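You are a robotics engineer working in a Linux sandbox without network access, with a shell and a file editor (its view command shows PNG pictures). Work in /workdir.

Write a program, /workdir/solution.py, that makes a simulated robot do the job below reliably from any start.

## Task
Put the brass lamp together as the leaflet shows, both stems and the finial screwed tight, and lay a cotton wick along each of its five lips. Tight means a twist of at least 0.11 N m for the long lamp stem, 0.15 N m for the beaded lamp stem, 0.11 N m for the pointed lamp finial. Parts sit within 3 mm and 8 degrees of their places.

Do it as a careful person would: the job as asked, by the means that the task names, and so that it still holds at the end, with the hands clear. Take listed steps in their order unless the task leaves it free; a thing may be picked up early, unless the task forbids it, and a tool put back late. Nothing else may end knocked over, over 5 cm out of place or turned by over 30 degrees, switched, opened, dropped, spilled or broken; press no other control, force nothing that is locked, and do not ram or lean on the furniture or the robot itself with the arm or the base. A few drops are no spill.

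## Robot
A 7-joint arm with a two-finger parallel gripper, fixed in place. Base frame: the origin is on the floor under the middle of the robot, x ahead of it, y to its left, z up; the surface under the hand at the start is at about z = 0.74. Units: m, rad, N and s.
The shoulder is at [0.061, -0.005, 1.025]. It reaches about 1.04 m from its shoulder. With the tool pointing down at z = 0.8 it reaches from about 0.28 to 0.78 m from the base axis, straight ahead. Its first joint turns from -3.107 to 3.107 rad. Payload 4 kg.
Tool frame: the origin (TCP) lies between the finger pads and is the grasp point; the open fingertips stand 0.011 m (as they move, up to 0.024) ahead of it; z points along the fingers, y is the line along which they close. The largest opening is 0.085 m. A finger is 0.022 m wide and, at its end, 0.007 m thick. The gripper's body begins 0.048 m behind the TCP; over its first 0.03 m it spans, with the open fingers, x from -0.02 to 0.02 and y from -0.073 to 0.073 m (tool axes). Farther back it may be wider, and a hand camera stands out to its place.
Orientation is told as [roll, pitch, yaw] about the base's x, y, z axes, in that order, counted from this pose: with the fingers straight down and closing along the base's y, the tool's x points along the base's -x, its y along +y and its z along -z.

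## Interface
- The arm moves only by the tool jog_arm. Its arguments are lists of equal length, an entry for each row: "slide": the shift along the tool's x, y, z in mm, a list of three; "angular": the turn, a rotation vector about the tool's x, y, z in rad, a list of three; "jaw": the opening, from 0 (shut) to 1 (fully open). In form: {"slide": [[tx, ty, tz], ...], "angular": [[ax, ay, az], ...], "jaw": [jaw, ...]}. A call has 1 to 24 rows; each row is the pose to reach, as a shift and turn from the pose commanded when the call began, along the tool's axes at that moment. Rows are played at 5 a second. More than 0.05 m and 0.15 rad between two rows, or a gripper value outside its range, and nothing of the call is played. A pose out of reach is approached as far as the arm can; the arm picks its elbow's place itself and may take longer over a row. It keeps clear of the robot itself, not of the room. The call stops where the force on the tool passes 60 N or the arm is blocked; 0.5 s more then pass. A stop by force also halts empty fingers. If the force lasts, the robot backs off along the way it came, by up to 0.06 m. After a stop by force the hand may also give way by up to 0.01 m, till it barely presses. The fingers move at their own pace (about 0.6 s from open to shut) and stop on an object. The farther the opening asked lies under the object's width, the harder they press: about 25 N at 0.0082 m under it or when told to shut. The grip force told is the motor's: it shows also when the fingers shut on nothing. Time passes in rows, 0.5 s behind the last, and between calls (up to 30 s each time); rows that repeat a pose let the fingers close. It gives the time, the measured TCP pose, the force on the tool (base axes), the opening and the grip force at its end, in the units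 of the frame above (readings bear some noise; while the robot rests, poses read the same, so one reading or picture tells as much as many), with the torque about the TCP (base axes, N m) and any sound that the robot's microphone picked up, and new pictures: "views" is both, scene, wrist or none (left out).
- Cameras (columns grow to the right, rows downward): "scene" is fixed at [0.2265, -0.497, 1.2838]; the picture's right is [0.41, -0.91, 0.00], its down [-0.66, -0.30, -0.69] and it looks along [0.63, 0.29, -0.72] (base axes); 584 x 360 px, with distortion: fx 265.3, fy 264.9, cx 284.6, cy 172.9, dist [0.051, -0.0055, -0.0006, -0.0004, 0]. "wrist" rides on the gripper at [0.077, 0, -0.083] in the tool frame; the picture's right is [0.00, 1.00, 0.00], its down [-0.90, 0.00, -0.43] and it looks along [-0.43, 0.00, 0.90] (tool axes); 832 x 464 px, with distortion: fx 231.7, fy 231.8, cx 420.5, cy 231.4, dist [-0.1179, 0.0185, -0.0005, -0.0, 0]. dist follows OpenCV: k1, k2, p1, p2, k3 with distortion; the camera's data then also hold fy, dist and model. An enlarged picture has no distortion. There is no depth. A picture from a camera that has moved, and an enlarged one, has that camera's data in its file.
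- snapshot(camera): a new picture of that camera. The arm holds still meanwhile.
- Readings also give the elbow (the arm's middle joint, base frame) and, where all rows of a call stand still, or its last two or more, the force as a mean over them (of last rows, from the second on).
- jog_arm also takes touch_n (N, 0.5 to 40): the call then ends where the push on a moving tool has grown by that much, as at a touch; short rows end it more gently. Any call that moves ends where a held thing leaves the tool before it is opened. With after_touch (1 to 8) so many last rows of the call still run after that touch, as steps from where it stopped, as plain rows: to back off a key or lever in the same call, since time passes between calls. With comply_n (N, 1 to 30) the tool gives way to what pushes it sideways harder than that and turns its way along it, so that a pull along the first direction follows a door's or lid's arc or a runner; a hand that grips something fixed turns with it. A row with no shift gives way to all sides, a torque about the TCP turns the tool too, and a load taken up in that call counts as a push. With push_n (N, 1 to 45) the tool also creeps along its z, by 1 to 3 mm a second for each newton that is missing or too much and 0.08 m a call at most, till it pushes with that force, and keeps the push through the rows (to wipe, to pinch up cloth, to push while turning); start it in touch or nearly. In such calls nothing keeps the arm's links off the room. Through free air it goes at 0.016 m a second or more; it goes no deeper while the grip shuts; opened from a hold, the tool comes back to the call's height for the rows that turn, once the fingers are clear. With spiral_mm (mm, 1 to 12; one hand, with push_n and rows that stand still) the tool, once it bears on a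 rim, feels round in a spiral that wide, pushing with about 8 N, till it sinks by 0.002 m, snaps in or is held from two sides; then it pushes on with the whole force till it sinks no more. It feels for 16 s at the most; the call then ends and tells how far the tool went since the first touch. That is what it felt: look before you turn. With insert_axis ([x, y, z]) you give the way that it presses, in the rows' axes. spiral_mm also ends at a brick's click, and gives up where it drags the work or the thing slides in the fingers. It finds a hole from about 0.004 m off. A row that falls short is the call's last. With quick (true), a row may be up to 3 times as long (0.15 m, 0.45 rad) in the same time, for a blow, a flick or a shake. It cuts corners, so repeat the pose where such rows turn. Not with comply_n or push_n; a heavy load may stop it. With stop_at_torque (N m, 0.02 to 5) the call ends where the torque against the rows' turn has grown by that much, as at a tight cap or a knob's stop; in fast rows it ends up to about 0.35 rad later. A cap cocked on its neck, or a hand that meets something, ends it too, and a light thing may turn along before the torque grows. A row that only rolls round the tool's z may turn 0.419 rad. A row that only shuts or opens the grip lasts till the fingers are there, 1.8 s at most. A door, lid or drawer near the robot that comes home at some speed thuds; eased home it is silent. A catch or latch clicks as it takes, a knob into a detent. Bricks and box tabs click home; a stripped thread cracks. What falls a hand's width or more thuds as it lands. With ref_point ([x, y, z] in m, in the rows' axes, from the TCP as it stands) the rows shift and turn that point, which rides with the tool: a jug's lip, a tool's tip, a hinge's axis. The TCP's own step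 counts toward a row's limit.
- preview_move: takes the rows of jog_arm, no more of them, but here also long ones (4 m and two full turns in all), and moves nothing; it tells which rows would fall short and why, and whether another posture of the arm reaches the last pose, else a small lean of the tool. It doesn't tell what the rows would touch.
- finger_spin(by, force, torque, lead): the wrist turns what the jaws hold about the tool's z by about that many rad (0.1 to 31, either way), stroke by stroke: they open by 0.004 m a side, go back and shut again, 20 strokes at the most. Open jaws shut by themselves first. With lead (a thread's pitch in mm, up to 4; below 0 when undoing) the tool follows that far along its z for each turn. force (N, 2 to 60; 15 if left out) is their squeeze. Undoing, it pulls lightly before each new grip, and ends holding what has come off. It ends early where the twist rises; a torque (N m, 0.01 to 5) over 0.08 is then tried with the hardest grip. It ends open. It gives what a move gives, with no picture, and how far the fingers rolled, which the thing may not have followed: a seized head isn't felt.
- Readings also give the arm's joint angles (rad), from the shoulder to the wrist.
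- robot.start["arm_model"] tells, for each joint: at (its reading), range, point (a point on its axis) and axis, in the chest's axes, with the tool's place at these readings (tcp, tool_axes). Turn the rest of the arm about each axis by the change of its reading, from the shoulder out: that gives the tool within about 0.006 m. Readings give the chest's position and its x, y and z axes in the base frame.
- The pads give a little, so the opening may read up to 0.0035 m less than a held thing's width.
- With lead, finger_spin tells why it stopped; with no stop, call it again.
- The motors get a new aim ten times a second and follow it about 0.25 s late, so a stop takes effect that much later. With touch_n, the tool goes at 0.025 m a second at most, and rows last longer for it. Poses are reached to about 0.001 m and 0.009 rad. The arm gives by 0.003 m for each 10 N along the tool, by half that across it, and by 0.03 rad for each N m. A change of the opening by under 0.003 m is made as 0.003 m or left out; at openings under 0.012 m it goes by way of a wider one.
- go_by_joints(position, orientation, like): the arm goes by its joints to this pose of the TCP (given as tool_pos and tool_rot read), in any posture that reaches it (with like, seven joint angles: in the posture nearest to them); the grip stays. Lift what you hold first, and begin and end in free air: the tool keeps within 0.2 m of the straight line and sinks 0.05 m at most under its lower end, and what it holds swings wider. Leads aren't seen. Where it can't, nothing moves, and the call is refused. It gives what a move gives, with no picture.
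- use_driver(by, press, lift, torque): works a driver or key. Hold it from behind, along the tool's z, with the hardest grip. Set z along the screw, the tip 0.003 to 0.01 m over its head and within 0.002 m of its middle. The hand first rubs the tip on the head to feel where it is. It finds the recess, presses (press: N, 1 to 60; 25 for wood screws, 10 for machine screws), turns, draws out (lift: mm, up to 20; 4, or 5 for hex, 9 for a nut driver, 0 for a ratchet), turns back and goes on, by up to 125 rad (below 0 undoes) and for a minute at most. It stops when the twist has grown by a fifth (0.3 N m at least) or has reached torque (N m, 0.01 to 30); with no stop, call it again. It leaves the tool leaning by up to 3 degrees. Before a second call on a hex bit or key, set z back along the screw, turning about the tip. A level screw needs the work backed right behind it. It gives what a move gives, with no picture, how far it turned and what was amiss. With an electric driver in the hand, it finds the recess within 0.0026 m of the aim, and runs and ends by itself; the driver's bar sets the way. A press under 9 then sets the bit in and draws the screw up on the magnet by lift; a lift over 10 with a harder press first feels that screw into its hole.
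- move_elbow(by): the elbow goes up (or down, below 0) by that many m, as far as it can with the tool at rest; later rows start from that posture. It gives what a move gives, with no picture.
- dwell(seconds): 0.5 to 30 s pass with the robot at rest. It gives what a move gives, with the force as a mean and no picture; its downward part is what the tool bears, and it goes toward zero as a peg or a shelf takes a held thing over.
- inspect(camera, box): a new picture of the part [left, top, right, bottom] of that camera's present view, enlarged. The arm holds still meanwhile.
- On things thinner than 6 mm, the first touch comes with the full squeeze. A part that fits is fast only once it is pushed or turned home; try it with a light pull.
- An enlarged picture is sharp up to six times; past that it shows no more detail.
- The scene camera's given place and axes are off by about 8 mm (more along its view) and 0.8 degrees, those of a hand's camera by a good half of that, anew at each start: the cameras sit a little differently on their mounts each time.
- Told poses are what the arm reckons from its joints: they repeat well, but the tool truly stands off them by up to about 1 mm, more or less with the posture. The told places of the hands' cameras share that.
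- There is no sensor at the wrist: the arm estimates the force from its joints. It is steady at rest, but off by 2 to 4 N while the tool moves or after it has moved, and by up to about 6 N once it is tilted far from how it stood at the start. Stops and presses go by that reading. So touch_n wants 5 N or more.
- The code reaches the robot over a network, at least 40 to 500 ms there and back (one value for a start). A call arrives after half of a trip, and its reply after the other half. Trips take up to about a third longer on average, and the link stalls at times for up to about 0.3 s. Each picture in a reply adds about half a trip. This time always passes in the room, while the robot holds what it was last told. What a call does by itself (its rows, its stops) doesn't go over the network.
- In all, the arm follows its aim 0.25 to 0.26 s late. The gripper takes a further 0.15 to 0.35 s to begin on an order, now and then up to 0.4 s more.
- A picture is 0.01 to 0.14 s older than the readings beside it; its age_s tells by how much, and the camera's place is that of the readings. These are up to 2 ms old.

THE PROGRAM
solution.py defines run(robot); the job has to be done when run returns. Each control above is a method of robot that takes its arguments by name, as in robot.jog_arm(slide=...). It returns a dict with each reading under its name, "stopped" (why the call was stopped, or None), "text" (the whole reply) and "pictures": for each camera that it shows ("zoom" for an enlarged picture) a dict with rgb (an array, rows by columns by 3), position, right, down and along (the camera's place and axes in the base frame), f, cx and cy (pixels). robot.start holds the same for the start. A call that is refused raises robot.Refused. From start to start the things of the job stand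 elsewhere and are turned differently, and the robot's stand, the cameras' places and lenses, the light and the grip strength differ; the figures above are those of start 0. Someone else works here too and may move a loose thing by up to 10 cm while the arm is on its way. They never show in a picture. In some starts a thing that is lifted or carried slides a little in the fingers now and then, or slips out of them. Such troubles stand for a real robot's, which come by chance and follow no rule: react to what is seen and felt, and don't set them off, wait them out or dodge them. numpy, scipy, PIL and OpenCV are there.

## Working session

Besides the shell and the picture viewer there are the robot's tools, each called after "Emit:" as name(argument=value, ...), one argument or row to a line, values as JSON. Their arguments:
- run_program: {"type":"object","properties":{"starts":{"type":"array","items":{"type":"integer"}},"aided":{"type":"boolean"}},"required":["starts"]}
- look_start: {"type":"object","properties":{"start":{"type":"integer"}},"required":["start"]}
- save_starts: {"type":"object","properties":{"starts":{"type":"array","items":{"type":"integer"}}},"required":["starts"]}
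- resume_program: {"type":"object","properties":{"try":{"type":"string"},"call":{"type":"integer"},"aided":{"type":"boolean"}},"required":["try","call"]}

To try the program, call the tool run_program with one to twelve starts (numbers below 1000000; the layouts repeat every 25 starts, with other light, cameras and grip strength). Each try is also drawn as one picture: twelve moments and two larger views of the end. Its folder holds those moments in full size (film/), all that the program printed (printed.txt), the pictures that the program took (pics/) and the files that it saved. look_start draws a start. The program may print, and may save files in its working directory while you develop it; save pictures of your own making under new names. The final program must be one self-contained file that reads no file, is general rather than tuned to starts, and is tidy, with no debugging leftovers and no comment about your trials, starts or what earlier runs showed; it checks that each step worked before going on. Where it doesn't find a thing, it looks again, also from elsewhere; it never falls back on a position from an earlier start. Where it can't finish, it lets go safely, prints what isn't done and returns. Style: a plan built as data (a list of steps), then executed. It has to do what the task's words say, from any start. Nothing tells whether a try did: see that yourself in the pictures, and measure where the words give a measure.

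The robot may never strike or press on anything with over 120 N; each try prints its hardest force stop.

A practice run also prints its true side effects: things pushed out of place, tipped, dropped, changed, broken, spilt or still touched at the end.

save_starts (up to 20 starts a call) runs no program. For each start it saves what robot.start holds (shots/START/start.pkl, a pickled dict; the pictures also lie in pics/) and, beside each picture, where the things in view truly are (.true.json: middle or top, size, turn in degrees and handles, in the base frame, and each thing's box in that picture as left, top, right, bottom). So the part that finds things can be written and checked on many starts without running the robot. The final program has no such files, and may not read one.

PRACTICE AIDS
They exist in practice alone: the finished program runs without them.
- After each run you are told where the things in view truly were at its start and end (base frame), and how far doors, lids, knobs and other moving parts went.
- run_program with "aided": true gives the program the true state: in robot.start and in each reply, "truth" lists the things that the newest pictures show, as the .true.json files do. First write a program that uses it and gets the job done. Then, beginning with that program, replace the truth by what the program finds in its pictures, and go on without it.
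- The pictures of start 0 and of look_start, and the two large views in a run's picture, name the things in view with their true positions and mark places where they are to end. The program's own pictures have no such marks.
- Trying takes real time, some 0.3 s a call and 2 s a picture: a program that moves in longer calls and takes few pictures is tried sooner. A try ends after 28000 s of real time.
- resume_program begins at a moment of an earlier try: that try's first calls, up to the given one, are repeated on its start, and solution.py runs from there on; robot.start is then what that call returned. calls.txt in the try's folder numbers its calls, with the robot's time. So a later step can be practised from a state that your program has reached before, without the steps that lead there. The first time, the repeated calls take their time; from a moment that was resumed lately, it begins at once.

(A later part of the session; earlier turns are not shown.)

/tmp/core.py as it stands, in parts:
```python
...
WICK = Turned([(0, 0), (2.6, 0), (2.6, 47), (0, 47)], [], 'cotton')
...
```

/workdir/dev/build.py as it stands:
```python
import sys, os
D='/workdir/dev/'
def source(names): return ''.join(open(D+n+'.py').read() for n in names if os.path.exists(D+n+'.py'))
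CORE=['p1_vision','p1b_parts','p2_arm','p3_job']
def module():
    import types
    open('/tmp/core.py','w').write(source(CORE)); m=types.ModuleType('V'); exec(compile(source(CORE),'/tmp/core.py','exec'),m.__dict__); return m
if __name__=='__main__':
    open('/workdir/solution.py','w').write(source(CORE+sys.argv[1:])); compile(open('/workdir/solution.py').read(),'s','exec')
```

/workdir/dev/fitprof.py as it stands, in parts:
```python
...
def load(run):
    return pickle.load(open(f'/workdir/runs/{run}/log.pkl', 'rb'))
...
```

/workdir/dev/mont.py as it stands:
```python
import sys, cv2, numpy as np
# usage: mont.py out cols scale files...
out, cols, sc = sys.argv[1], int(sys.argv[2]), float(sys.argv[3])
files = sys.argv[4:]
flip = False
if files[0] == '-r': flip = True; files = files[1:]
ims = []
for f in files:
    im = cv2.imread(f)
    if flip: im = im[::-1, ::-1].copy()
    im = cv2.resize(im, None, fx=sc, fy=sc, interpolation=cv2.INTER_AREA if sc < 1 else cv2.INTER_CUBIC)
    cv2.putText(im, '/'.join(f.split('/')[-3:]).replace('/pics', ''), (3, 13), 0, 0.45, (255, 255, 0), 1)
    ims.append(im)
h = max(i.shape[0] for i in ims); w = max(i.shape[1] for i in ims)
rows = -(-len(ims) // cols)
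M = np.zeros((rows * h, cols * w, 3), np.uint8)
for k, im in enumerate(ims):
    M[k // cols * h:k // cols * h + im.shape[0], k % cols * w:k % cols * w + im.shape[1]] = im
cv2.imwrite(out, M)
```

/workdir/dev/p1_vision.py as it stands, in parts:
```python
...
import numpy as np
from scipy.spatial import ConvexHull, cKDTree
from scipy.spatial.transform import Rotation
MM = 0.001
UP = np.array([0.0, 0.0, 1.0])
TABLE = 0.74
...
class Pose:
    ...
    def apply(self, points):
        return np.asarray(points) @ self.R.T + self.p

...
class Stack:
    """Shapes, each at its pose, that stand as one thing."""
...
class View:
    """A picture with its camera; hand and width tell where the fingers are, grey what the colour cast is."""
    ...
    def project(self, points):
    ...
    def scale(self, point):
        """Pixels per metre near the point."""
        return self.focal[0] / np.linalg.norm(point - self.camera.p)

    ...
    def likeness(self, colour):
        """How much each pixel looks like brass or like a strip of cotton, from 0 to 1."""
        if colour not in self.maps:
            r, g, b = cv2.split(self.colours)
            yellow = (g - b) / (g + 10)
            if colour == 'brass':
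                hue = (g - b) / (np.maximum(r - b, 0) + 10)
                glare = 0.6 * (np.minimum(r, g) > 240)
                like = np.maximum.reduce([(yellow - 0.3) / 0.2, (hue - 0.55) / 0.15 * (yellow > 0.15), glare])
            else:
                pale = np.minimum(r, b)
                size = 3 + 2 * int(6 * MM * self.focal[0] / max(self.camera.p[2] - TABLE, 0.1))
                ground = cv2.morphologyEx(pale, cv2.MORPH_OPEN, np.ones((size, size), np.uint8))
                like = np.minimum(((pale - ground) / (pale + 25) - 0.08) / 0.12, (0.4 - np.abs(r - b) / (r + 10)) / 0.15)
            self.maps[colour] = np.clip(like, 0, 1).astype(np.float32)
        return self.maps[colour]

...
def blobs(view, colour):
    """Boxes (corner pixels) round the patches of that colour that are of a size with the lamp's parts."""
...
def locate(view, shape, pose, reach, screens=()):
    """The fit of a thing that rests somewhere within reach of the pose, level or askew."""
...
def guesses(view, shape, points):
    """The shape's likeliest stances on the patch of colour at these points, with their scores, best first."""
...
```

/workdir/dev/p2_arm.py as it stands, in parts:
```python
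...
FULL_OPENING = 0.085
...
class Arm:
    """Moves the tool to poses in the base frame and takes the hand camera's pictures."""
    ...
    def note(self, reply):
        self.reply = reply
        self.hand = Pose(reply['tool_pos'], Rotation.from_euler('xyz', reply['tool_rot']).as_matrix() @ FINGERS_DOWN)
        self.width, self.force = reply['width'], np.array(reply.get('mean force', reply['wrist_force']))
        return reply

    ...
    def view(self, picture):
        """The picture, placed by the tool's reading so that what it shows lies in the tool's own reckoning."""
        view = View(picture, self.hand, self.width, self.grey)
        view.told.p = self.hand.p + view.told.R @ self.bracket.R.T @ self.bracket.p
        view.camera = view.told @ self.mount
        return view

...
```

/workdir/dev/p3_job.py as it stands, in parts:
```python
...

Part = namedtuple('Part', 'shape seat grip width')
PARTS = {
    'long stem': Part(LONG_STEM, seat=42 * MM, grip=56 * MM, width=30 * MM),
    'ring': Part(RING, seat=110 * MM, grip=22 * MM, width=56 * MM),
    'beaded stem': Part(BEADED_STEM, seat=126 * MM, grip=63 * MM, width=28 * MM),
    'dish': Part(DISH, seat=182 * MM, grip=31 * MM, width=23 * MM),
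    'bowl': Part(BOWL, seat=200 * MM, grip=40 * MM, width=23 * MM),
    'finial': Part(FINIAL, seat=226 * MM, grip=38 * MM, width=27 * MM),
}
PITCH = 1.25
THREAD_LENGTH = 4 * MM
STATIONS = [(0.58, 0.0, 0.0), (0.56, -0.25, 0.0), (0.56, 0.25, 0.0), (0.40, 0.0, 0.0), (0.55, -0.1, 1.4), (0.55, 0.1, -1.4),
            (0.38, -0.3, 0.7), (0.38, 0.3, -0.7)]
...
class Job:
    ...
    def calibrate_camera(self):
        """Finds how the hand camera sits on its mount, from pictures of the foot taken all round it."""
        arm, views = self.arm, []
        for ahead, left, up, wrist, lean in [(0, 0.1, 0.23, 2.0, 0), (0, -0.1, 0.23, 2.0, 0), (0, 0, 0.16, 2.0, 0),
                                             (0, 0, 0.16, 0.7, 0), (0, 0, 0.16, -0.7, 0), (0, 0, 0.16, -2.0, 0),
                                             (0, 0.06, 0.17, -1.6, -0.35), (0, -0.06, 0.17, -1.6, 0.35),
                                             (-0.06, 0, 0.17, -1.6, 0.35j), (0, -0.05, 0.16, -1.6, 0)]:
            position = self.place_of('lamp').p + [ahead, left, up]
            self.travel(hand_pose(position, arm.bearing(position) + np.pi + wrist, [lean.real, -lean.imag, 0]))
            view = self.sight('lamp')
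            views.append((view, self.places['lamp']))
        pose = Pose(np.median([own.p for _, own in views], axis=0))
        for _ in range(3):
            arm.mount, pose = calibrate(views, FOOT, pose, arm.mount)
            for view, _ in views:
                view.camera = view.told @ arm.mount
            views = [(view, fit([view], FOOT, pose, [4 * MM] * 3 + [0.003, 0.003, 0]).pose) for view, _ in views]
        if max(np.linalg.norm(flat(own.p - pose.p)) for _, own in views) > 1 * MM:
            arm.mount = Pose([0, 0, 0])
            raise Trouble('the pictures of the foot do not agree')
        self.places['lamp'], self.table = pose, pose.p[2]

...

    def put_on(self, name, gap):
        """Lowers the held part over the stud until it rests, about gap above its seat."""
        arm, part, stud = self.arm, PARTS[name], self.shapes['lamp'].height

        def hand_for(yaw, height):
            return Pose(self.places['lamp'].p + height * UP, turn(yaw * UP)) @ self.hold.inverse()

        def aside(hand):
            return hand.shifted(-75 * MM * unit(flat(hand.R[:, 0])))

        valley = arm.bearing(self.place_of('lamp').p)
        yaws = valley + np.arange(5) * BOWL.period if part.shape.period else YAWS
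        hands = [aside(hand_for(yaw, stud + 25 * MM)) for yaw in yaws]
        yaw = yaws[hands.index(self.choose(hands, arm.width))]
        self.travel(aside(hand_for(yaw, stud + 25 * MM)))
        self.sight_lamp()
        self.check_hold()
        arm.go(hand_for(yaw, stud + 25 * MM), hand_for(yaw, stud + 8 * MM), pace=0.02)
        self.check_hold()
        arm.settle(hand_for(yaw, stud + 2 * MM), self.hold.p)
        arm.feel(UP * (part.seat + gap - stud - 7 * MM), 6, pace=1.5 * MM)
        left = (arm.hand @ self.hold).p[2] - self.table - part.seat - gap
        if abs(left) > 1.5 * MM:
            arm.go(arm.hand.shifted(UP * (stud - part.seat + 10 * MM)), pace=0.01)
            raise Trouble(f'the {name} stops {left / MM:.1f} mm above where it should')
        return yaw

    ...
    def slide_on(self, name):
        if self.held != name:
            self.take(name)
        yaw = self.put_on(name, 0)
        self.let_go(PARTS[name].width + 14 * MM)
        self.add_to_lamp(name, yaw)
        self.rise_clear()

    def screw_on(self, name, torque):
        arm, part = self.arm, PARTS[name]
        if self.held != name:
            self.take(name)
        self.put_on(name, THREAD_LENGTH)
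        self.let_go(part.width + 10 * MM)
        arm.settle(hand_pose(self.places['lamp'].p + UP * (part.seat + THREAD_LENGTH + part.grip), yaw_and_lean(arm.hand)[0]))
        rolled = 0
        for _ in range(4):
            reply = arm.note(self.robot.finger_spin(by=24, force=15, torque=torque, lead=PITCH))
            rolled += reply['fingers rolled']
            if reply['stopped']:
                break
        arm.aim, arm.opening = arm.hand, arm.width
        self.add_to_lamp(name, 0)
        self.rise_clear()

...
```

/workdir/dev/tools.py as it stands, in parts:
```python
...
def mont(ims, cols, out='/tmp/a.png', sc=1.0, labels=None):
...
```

```bash
cd /workdir; cat runs/018_start10/t.txt
```

```text
4 [ 3.6  0.2 -0.3] -> [ 4.3 -0.3 -2.7] [ 0.17 -0.04  1.14] [('p foot', [0.584, -0.045, 0.765], 0), ('finial', [0.588, -0.045, 1.007], 1)]
     up [0.  0.1 0.9] [ 0.2   0.01 -0.57]
     up [0.  0.3 2.2] [ 0.14 -0.05 -0.91]
     up [0.3 0.3 4. ] [-0.27 -0.09 -1.04]
    [('p foot', [0.584, -0.045, 0.765], 0), ('finial', [0.588, -0.045, 1.01], 1)]
3 [2.6 0.3 0.3] -> [ 3.   0.5 -2.7] [-0.09  0.5   2.4 ] [('p foot', [0.584, -0.045, 0.765], 0), ('finial', [0.586, -0.044, 1.007], 1)]
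     up [-0.1 -0.1  0.7] [0.   0.57 0.77]
     up [-0.1  0.   2.2] [0.48 0.65 0.92]
     up [ 0.1 -0.1  3.9] [0.79 0.65 1.16]
    [('p foot', [0.584, -0.045, 0.765], 0), ('finial', [0.587, -0.044, 1.01], 1)]
2.5 [ 2.5 -0.1  0.1] -> [ 2.8 -0.1 -2.5] [0.18 0.6  1.28] [('p foot', [0.584, -0.045, 0.765], 0), ('finial', [0.586, -0.045, 1.007], 0)]
     up [-0.2  0.   1.5] [ 0.12  0.3  -0.28]
     up [-0.1  0.   1.9] [ 0.13  0.3  -0.27]
     up [-0.2  0.3  3.5] [ 0.01  0.22 -0.29]
    [('p foot', [0.584, -0.045, 0.765], 0), ('finial', [0.586, -0.045, 1.01], 0)]
2 [ 1.8  0.3 -0.3] -> [ 0.5 -0.5 -3.1] [-2.85  0.58  1.06] [('p foot', [0.584, -0.045, 0.765], 0), ('finial', [0.584, -0.045, 1.006], 0)]
     up [0.  0.1 0. ] [-2.51  0.2  -1.93]
     up [1.4 0.4 2.7] [ 0.09  0.07 -0.77]
     up [1.4 0.6 3.3] [ 0.07  0.06 -0.83]
    [('p foot', [0.584, -0.045, 0.765], 0), ('finial', [0.585, -0.045, 1.009], 0)]
1.5 [ 1.9 -0.1  0.2] -> [ 1.7 -0.2 -1.8] [0.23 0.04 1.5 ] [('p foot', [0.584, -0.045, 0.765], 0), ('finial', [0.584, -0.045, 1.006], 0)]
     up [-0.1 -0.1  0. ] [ 0.33  0.21 -1.51]
     up [-0.2  0.1  2.4] [ 0.12  0.47 -0.93]
     up [-0.2  0.   2.8] [ 0.1   0.42 -0.9 ]
    [('p foot', [0.584, -0.045, 0.765], 0), ('finial', [0.584, -0.045, 1.009], 0)]
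1 [ 1.3  0.  -0.1] -> [ 1.7 -0.1 -1.8] [ 0.13 -0.81  1.36] [('p foot', [0.584, -0.045, 0.765], 0), ('finial', [0.584, -0.045, 1.006], 0)]
     up [-0.3  0.2  1.3] [-0.43 -0.74 -0.56]
     up [-0.1  0.   2.4] [-0.29  0.02 -0.76]
     up [-0.4  0.1  3. ] [-0.28  0.03 -0.74]
    [('p foot', [0.584, -0.045, 0.765], 0), ('finial', [0.584, -0.045, 1.009], 0)]
0 [0.2 0.4 0. ] -> [ 1.2 -0.1 -1.5] [0.88 1.   0.4 ] [('p foot', [0.584, -0.045, 0.765], 0), ('finial', [0.584, -0.045, 1.006], 0)]
     up [-0.4  0.1  1.5] [0.98 1.38 0.47]
     up [-1.5  0.6  2. ] [-2.18  1.09  0.28]
     up [-1.1  0.7  3.6] [-2.49  1.17  0.05]
    [('p foot', [0.584, -0.045, 0.765], 0), ('finial', [0.583, -0.044, 1.01], 0)]
```

```bash
cd /workdir
python3 - <<'E'
s=open('dev/p3_job.py').read()
s=s.replace("'shape seat grip width'","'shape seat thread grip width'")
for n,t in (('LONG_STEM, seat=42 * MM',3.7),('RING, seat=110 * MM',0),('BEADED_STEM, seat=126 * MM',3.7),('DISH, seat=182 * MM',0),('BOWL, seat=200 * MM',0),('FINIAL, seat=226 * MM',7)):
    s=s.replace(n, n+', thread='+(f'{t} * MM' if t else '0'))
s=s.replace("THREAD_LENGTH = 4 * MM\n","").replace("def put_on(self, name, gap):","def put_on(self, name):").replace("until it rests, about gap above its seat.","until it rests on its seat or on the start of its thread.")
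s=s.replace("part.seat + gap - stud","part.seat + part.thread - stud").replace("- part.seat - gap","- part.seat - part.thread").replace("self.put_on(name, 0)","self.put_on(name)").replace("self.put_on(name, THREAD_LENGTH)","self.put_on(name)").replace("THREAD_LENGTH","part.thread").replace("if abs(left) > 1.5 * MM:","if abs(left) > 2 * MM:")
open('dev/p3_job.py','w').write(s)
E
cat > dev/mkresume.py <<'E'
import sys, pickle, base64, zlib
run, k = sys.argv[1], int(sys.argv[2])
st = pickle.load(open(f'/workdir/runs/{run}/state{k}.pkl', 'rb')); st['start']['pictures'].pop('scene', None)
w = st['start']['pictures']['wrist']; w['rgb'] = w['rgb'][::8, ::8].repeat(8, 0).repeat(8, 1)
print('call', st['call'])
open('/workdir/dev/resume.py', 'w').write(f'''
import base64 as _b64, zlib as _zl
_ST = _pickle.loads(_zl.decompress(_b64.b64decode({base64.b64encode(zlib.compress(pickle.dumps(st)))!r})))
PLAN = PLAN[{k}:]; _N[0] = _ST['call']; _init0 = Job.__init__
def _init(self, robot):
    now = robot.start; robot.start = _ST['start']; _init0(self, robot); a = self.arm
    a.note(now if 'tool_pos' in now else robot.dwell(seconds=0.5)); a.aim, a.opening = a.hand, min(a.width, FULL_OPENING); a.mount = Pose(*_ST['mount']); self.table = _ST['table']
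    self.shapes = {{k: Stack([(globals()[s], Pose(p, R)) for s, p, R in v]) if isinstance(v, list) else globals()[v] for k, v in _ST['shapes'].items()}}
    self.places = {{k: Pose(*v) for k, v in _ST['places'].items()}}
Job.__init__ = _init
''')
E
python3 dev/mkresume.py 015_start10 7; python3 dev/build.py dbg resume
```

```text
call 171
```

Emit:
resume_program(
  try="015_start10",
  call=171,
  aided=true,
)

```text
start 10: the program ran to its end; ended at 730 s after 73 calls; force stops 0; side effects: none; picture: runs/019_start10/film.png
truly, at the start (base frame, m): lamp foot middle [0.584, -0.045, 0.765], turned -90.0 degrees; lamp ring middle [0.536, 0.224, 0.752], turned 86.0 degrees; round drip dish middle [0.544, -0.261, 0.757], turned -84.0 degrees; star oil bowl middle [0.661, -0.225, 0.761], turned -88.0 degrees; cotton wick middle [0.514, -0.359, 0.76], turned -88.0 degrees; cotton wick middle [0.56, -0.357, 0.76], turned -88.0 degrees; cotton wick middle [0.606, -0.355, 0.76], turned -88.0 degrees; cotton wick middle [0.652, -0.354, 0.76], turned -88.0 degrees; cotton wick middle [0.698, -0.352, 0.76], turned -88.0 degrees; long lamp stem middle [0.648, 0.106, 0.79], turned 86.0 degrees; beaded lamp stem middle [0.656, 0.216, 0.798], turned 86.0 degrees; pointed lamp finial middle [0.528, 0.114, 0.777], turned 86.0 degrees; lamp stem tray middle [0.592, 0.165, 0.746], turned -94.0 degrees; blue napkin middle [0.592, 0.419, 0.754], its own corners [[0.614, 0.45, 0.741], [0.668, 0.398, 0.742], [0.64, 0.367, 0.749], [0.5, 0.501, 0.741]], 33% lying open
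truly, at the end (base frame, m): lamp foot middle [0.584, -0.045, 0.765], turned -92.0 degrees; lamp ring middle [0.584, -0.045, 0.858], turned 36.0 degrees; round drip dish middle [0.584, -0.045, 0.931], turned -59.0 degrees; star oil bowl middle [0.589, -0.046, 0.953], turned -98.0 degrees; cotton wick middle [0.514, -0.359, 0.76], turned -88.0 degrees; cotton wick middle [0.56, -0.357, 0.76], turned -88.0 degrees; cotton wick middle [0.606, -0.355, 0.76], turned -88.0 degrees; cotton wick middle [0.652, -0.354, 0.76], turned -88.0 degrees; cotton wick middle [0.557, -0.019, 0.952], turned -44.0 degrees; long lamp stem middle [0.584, -0.045, 0.828], turned 75.0 degrees; beaded lamp stem middle [0.584, -0.045, 0.92], turned 53.0 degrees; pointed lamp finial middle [0.584, -0.045, 0.999], turned -148.0 degrees; lamp leaflet middle [0.871, -0.145, 0.873], turned -88.0 degrees; wick board middle [0.603, -0.277, 0.749], turned -88.0 degrees; lamp stem tray middle [0.592, 0.165, 0.746], turned -94.0 degrees
wick 2 0.79452056 [-1.1   0.5   0.14] [57.29  0.98  0.45]
lay a wick along lip 2: the wick 5 is not where it was
lay a wick along lip 2: the wick 5 is not where it was
Not done: lay a wick along lip 2; lay a wick along lip 3; lay a wick along lip 4; lay a wick along lip 5
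```

```bash
cd /workdir; cut -c1-190 runs/019_start10/dbg.txt | awk '/===== 8/{p=1} p||/TROUBLE|spin/' | head -60
```

```text
[198] finger_spin STOP None {'t': 557.1, 'tool_pos': [0.583, -0.0457, 1.0091], 'wrist_force': [0.9, -0.1, -0.2], 'width': 0.0389, 'fingers rolled': 15.882, 'strokes': 6} 
[199] finger_spin STOP None {'t': 616.9, 'tool_pos': [0.5833, -0.046, 1.0077], 'wrist_force': [1.5, -1.6, -1.6], 'width': 0.0389, 'fingers rolled': 12.566, 'strokes': 5} 
[200] finger_spin STOP the twist at the wrist rose to the torque asked for {'t': 666.2, 'tool_pos': [0.5834, -0.0464, 1.0077], 'wrist_force': [0.9, 0.2, -1.2], 'width': 0.0393, 'fingers roll
[201] ===== 8 lay a wick along lip 1 t 668.4 cpu 2
[204] identify WICK q0.81 n73 x1 [771.86 -97.29 755.89] tilt 89.0 leaflet [ -99.81   71.2  -116.71] 0
[205] identify WICK q0.62 n73 x2 [ 777.63 -302.65  757.54] tilt 90.3 wick [78.95 72.84 -2.57] 0
[206] identify WICK q0.58 n73 x2 [ 698.27 -375.18  758.26] tilt 91.1 wick [-0.62  0.3  -2.18] 0
[210] identify WICK q0.86 n73 x1 [ 697.77 -374.24  759.9 ] tilt 90.9 wick [-1.    1.24 -0.48] 0
[211] identify WICK q0.82 n73 x1 [ 651.94 -376.18  759.35] tilt 90.6 wick [-0.87  1.3  -0.9 ] 0
[212] identify WICK q0.85 n73 x1 [769.13 -20.81 756.31] tilt 88.3 foot [184.26  47.66  -8.  ] 0
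[215] sight WICK q0.85 n73 x1 [ 698.21 -375.9   759.87] tilt 91.6 wick [-0.59 -0.42 -0.77] 0
[217] sight WICK q0.84 n73 x1 [ 698.34 -374.43  760.21] tilt 89.5 wick [-0.51  1.05  0.43] 0
[221]    jaws 0.0 -> 5.7 [ 697.1 -338.5  782.9]
[226] sight_lamp LAMP7 q0.79 n539 x3 [583.4  -45.77 738.89] tilt 0.2 foot [-0.54 -0.71 -1.11] 0
[232]    jaws 12.0 -> 12.0 [549.8 -11.7 981.1]
[235] check_wick WICK q0.79 n73 x1 [573.29 -34.59 947.04] tilt 79.8 wick [-0.44  0.38 -0.8 ] 11
[235] ===== 9 lay a wick along lip 2 t 712.5 cpu 4
[237] TROUBLE sight the wick 5 is not where it was
[237] sight WICK q0.45 n73 x2 [773.51 -97.41 755.15] tilt 87.8 leaflet [ -98.17   71.06 -116.97] 0
[237] TROUBLE lay a wick along lip 2 the wick 5 is not where it was
[237] ===== 9 lay a wick along lip 2 t 717.2 cpu 4
[241] identify WICK q0.63 n73 x2 [771.62 -96.92 757.15] tilt 90.3 leaflet [-100.03   71.57 -115.97] 0
[244] TROUBLE sight the wick 5 is not where it was
[244] sight WICK q0.45 n73 x2 [773.31 -95.98 756.58] tilt 90.2 leaflet [ -98.27   72.51 -116.52] 0
[244] TROUBLE lay a wick along lip 2 the wick 5 is not where it was
[244] END
```

```bash
cd /workdir; cat >> dev/tools.py <<'E'
def run_views(V, run, kind='*', grey=(1, 1, 1)):
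    import glob, json
    out = {}
    for f in sorted(glob.glob(f'/workdir/runs/{run}/pics/*_{kind}.json')):
        if 'true' in f or 'scene' in f: continue
        j = json.load(open(f)); j['rgb'] = cv2.imread(f.replace('.json', '.png'))[:, :, ::-1]; out[int(f.split('/')[-1][:3])] = j
    return out
E
ls runs/019_start10/pics | grep png | tr '\n' ' '; python3 - <<'E'
import sys; sys.path.insert(0,'/workdir/dev')
from tools import *
import build; V=build.module()
P=run_views(V,'019_start10'); ks=sorted(P)
w=[k for k in ks if P[k]['f']<240]; print(w)
ims=[]
k=[k for k in w if k>0][0]; i=ks.index(k)
for kk in ks[i:i+4]:
    v=V.View(P[kk],grey=(0.94,1,0.98)); ims+= [v.rgb[::-1,::-1], np.dstack([(v.likeness('cotton')*255).astype(np.uint8)]*3)[::-1,::-1]]
mont(ims,4,sc=0.55)
E
python3 dev/mont.py /tmp/b.png 2 0.8 -r $(ls runs/019_start10/pics/*zoom.png | awk -F/ '{n=substr($NF,1,3)+0; if (n>=46 && n<=64 || n>=217 && n<=235) print}')
```

```text
201_zoom.png 203_zoom.png 213_zoom.png 215_zoom.png 216_zoom.png 218_zoom.png 235_wrist.png 236_zoom.png 237_zoom.png 238_zoom.png 240_wrist.png 241_zoom.png 242_zoom.png 243_zoom.png 244_zoom.png 247_zoom.png 249_zoom.png 255_zoom.png 258_zoom.png 261_zoom.png 268_zoom.png 270_zoom.png 273_wrist.png 274_zoom.png 277_zoom.png [235, 240, 273]
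```

View /tmp/a.png

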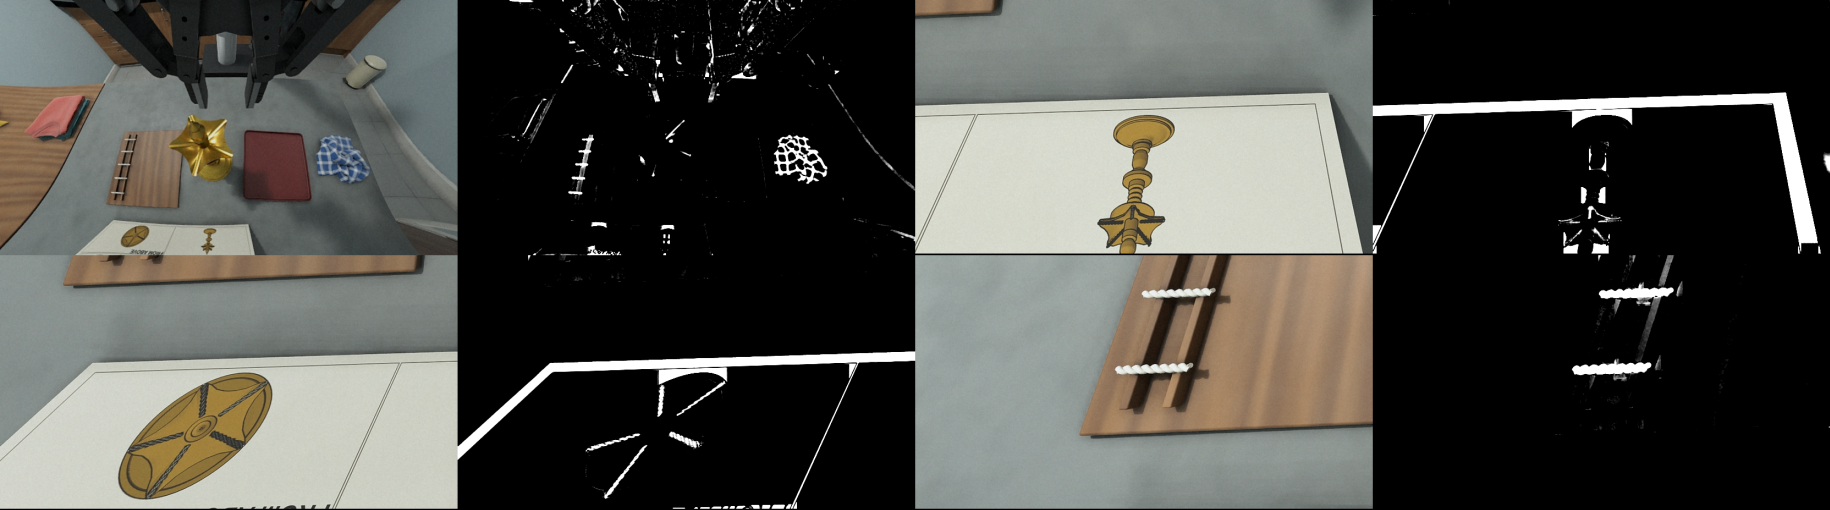

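```bash
cd /workdir; python3 - <<'E'
s=open('dev/p1_vision.py').read()
old=s[s.index("                pale = np.minimum(r, b)"):s.index("            self.maps[colour] = np.clip")]
s=s.replace(old,'''                pale = np.minimum(r, b)
                size = min(5 + 2 * int(12 * MM * self.focal[0] / max(self.camera.p[2] - TABLE, 0.1)), 151)
                ground = cv2.medianBlur(np.minimum(pale, 255).astype(np.uint8), size)
                like = np.minimum(((pale - ground) / (pale + 25) - 0.08) / 0.12, (0.33 - np.abs(r - b) / (r + 10)) / 0.12)
''')
open('dev/p1_vision.py','w').write(s)
E
python3 - <<'E'
import sys; sys.path.insert(0,'/workdir/dev')
from tools import *
import build; V=build.module()
P=run_views(V,'019_start10')
ims=[]
for kk in (235,237,258,261):
    v=V.View(P[kk],grey=(0.94,1,0.98)); ims+= [v.rgb[::-1,::-1], np.dstack([(v.likeness('cotton')*255).astype(np.uint8)]*3)[::-1,::-1]]
    print(kk,[p.mean(0).round(3) for p in V.blobs(v,'cotton')])
ims+=[P[k]['rgb'][::-1,::-1] for k in (247,249,255,268)]
mont(ims,4,sc=0.58)
for s in range(12):
    st=pickle.load(open(f'shots/{s}/start.pkl','rb')); 
    class R: start=st
    a=V.Arm(R); print(s,[tuple((p.mean(0)[:2]*100).round().astype(int).tolist()) for p in V.blobs(a.view(st['pictures']['wrist']),'cotton')])
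E
```

```text
235 [array([ 0.768, -0.041,  0.755]), array([ 0.775, -0.244,  0.755]), array([ 0.696, -0.348,  0.755]), array([0.649, 0.406, 0.755]), array([ 0.65 , -0.35 ,  0.755]), array([ 0.604, -0.352,  0.755]), array([ 0.557, -0.354,  0.755]), array([ 0.512, -0.357,  0.755]), array([ 0.199, -0.233,  0.755]), array([0.086, 0.04 , 0.755]), array([-0.053,  0.904,  0.755]), array([ 0.019, -0.282,  0.755]), array([-0.03 ,  0.557,  0.755]), array([-0.021, -0.394,  0.755])]
237 [array([ 0.778, -0.246,  0.755])]
258 [array([ 0.541, -0.071,  0.755]), array([ 0.534, -0.075,  0.755]), array([ 0.696, -0.045,  0.755]), array([ 0.773, -0.049,  0.755]), array([ 0.52 , -0.371,  0.755]), array([ 0.715, -0.158,  0.755]), array([ 0.567, -0.368,  0.755]), array([ 0.614, -0.366,  0.755]), array([ 0.66 , -0.364,  0.755]), array([1.045, 0.074, 0.755]), array([ 0.99 , -0.089,  0.755]), array([1.104, 0.006, 0.755])]
261 [array([ 0.62 , -0.106,  0.755]), array([ 0.665, -0.095,  0.755])]
0 [(45, -21), (51, -36), (53, -11), (56, -36), (61, -36), (65, -36), (71, 61), (70, -36), (72, 67), (74, 71)]
1 [(56, -41), (61, -41), (62, 70), (65, -41), (70, -41), (75, -41), (83, 13)]
2 [(54, 83), (54, 91), (57, -28), (62, -28), (67, -28)]
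3 [(51, -30), (53, -1), (56, -31), (59, -8), (58, 81), (60, -30), (65, -31), (70, -30), (75, 12)]
4 [(19, -72), (52, -15), (56, -15), (61, 68), (61, -15), (65, -15), (70, -15), (76, 34)]
5 [(57, -26), (62, -26), (66, -26), (71, -26), (83, 25)]
6 [(55, -41), (60, -41), (64, -41), (64, 69), (69, -41), (74, -41), (81, -3), (105, 1)]
7 [(52, -20), (57, 42), (60, 47), (57, -20), (63, 66), (66, 44), (66, 55), (62, -20), (66, -20), (71, -20), (74, -10)]
8 [(56, 52), (56, -36), (61, -36), (66, -35), (70, -36), (75, -36), (81, -5), (81, -26)]
9 [(10, -4), (50, -35), (55, -35), (59, -36), (68, 77), (64, -36), (68, -35), (90, -35)]
10 [(53, -37), (57, -37), (62, -37), (67, -37), (71, -36), (79, -35), (94, 7)]
11 [(22, -74), (56, -30), (60, 59), (61, -30), (66, -30), (70, -30), (75, -30), (83, -18)]
```

View /tmp/a.png

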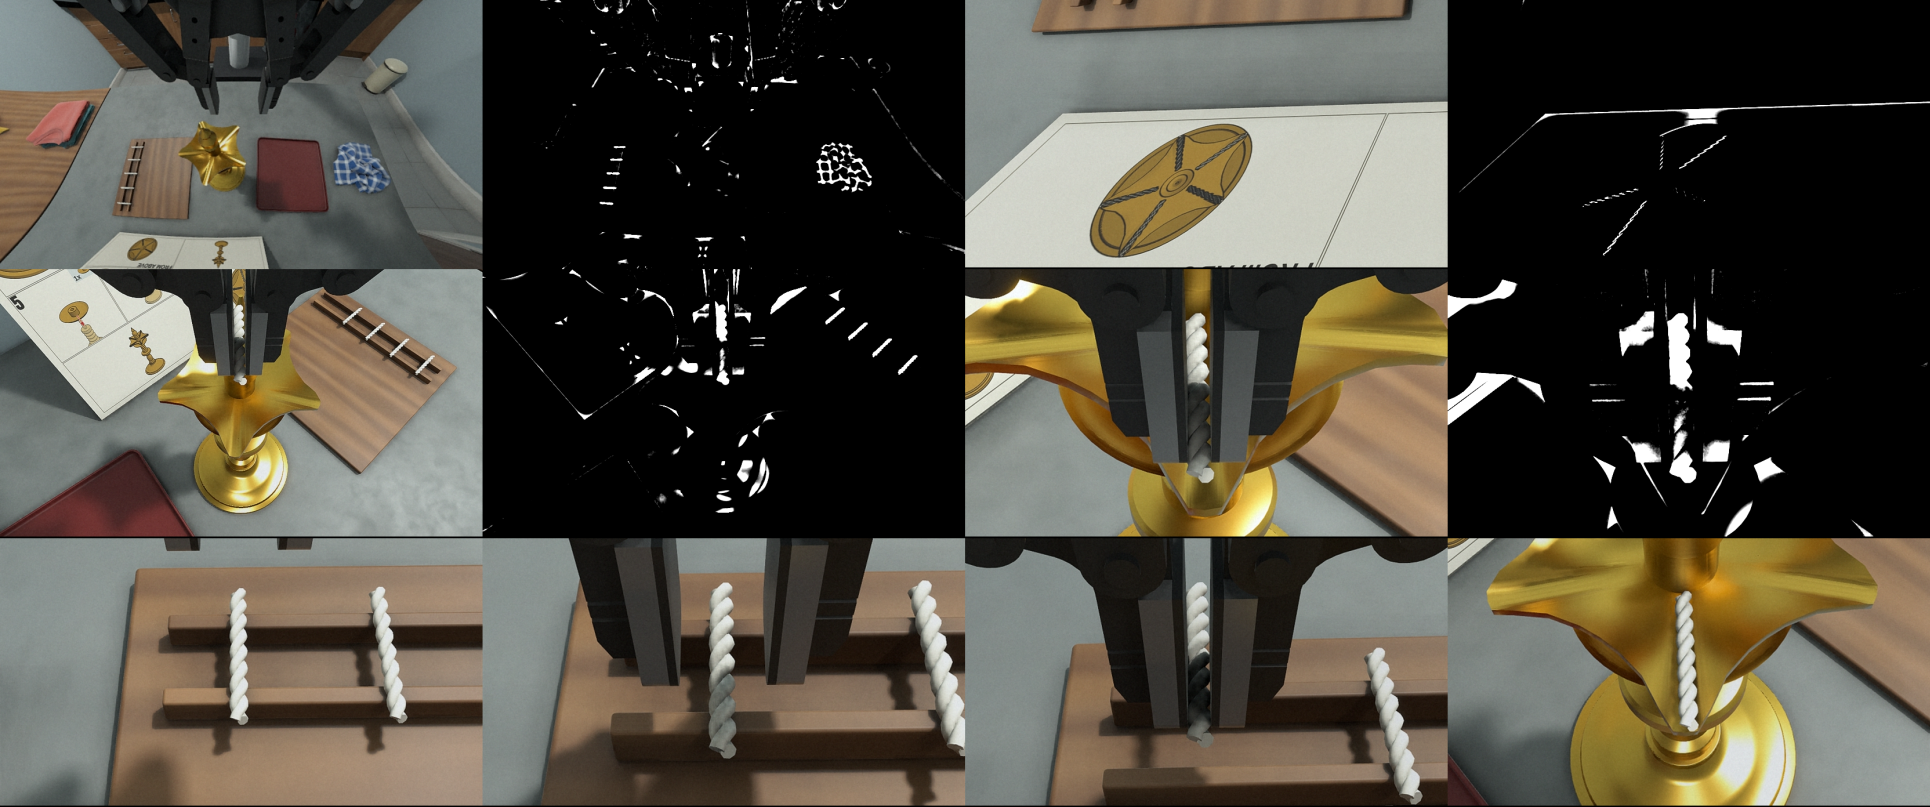

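```bash
cd /workdir; cat >> dev/p1_vision.py <<'E'


def twist(view, shape, pose):
    """How plainly the cord's strands show along it: the share of its shading that repeats at their spacing."""
    along = np.arange(3 * MM, shape.height - 3 * MM, 0.4 * MM)
    pixels = view.project(pose.apply(along[:, None] * UP)).astype(np.float32)
    shade = np.log(cv2.remap(view.colours, pixels[None], None, cv2.INTER_LINEAR)[0].sum(1) + 20)
    shade -= gaussian_filter1d(shade, 6)
    waves = np.exp(2j * np.pi * along / (np.arange(3.5, 6.5, 0.1)[:, None] * MM))
    return 2 * np.max(np.abs(waves @ shade / len(along))) ** 2 / (shade.var() + 0.005 ** 2)
E
sed -i 's/^from scipy.spatial import/from scipy.ndimage import gaussian_filter1d\nfrom scipy.spatial import/' dev/p1_vision.py
python3 - <<'E'
import sys; sys.path.insert(0,'/workdir/dev')
from tools import *
import build; V=build.module()
P=run_views(V,'019_start10')
for kk in (236,237,238,241,242,243,244,247,249,268,270,274,277):
    v=V.View(P[kk],grey=(0.94,1,0.98))
    for p in V.blobs(v,'cotton'):
        sc,pose=V.guesses(v,V.WICK,p)[0]; f=V.locate(v,V.WICK,pose,0.004)
        print(kk,'%.1f'%(v.scale(p[0])/1000),f.pose.apply(V.WICK.middle),'score %.2f q %.2f tw %.2f'%(sc,f.quality,V.twist(v,V.WICK,f.pose)), 'tilt %.0f'%np.degrees(f.pose.tilt))
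E
```

```text
237 1.8 [ 0.773 -0.256  0.758] score 0.27 q 0.62 tw 0.15 tilt 90
238 1.8 [ 0.695 -0.346  0.758] score 0.77 q 0.74 tw 0.79 tilt 90
238 1.8 [ 0.649 -0.348  0.758] score 0.76 q 0.75 tw 0.80 tilt 89
242 2.5 [ 0.695 -0.345  0.758] score 0.79 q 0.85 tw 0.73 tilt 90
242 2.5 [ 0.649 -0.347  0.758] score 0.78 q 0.85 tw 0.69 tilt 90
243 2.7 [ 0.695 -0.345  0.758] score 0.79 q 0.84 tw 0.71 tilt 90
243 2.7 [ 0.649 -0.347  0.758] score 0.79 q 0.81 tw 0.76 tilt 90
243 2.7 [ 0.603 -0.35   0.758] score 0.78 q 0.77 tw 0.73 tilt 90
247 5.8 [ 0.698 -0.357  0.757] score 0.78 q 0.81 tw 0.73 tilt 92
247 5.6 [ 0.651 -0.362  0.755] score 0.72 q 0.78 tw 0.66 tilt 89
247 4.9 [ 0.693 -0.396  0.759] score 0.50 q 0.59 tw 0.06 tilt 90
249 8.6 [ 0.698 -0.357  0.758] score 0.75 q 0.81 tw 0.46 tilt 91
249 8.1 [ 0.65  -0.363  0.756] score 0.58 q 0.75 tw 0.60 tilt 88
249 7.4 [ 0.698 -0.357  0.758] score 0.78 q 0.79 tw 0.46 tilt 91
249 7.2 [ 0.723 -0.394  0.757] score 0.30 q 0.48 tw 0.07 tilt 90
268 3.1 [ 0.542 -0.074  0.757] score 0.51 q 0.37 tw 0.10 tilt 89
268 3.1 [ 0.542 -0.074  0.757] score 0.51 q 0.40 tw 0.03 tilt 90
268 2.9 [ 0.67  -0.05   0.757] score 0.20 q 0.33 tw 0.13 tilt 91
268 2.7 [ 0.768 -0.044  0.758] score 0.43 q 0.47 tw 0.16 tilt 90
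270 6.2 [ 0.774 -0.053  0.758] score 0.72 q 0.53 tw 0.06 tilt 89
277 6.2 [ 0.774 -0.052  0.757] score 0.73 q 0.52 tw 0.08 tilt 89
```

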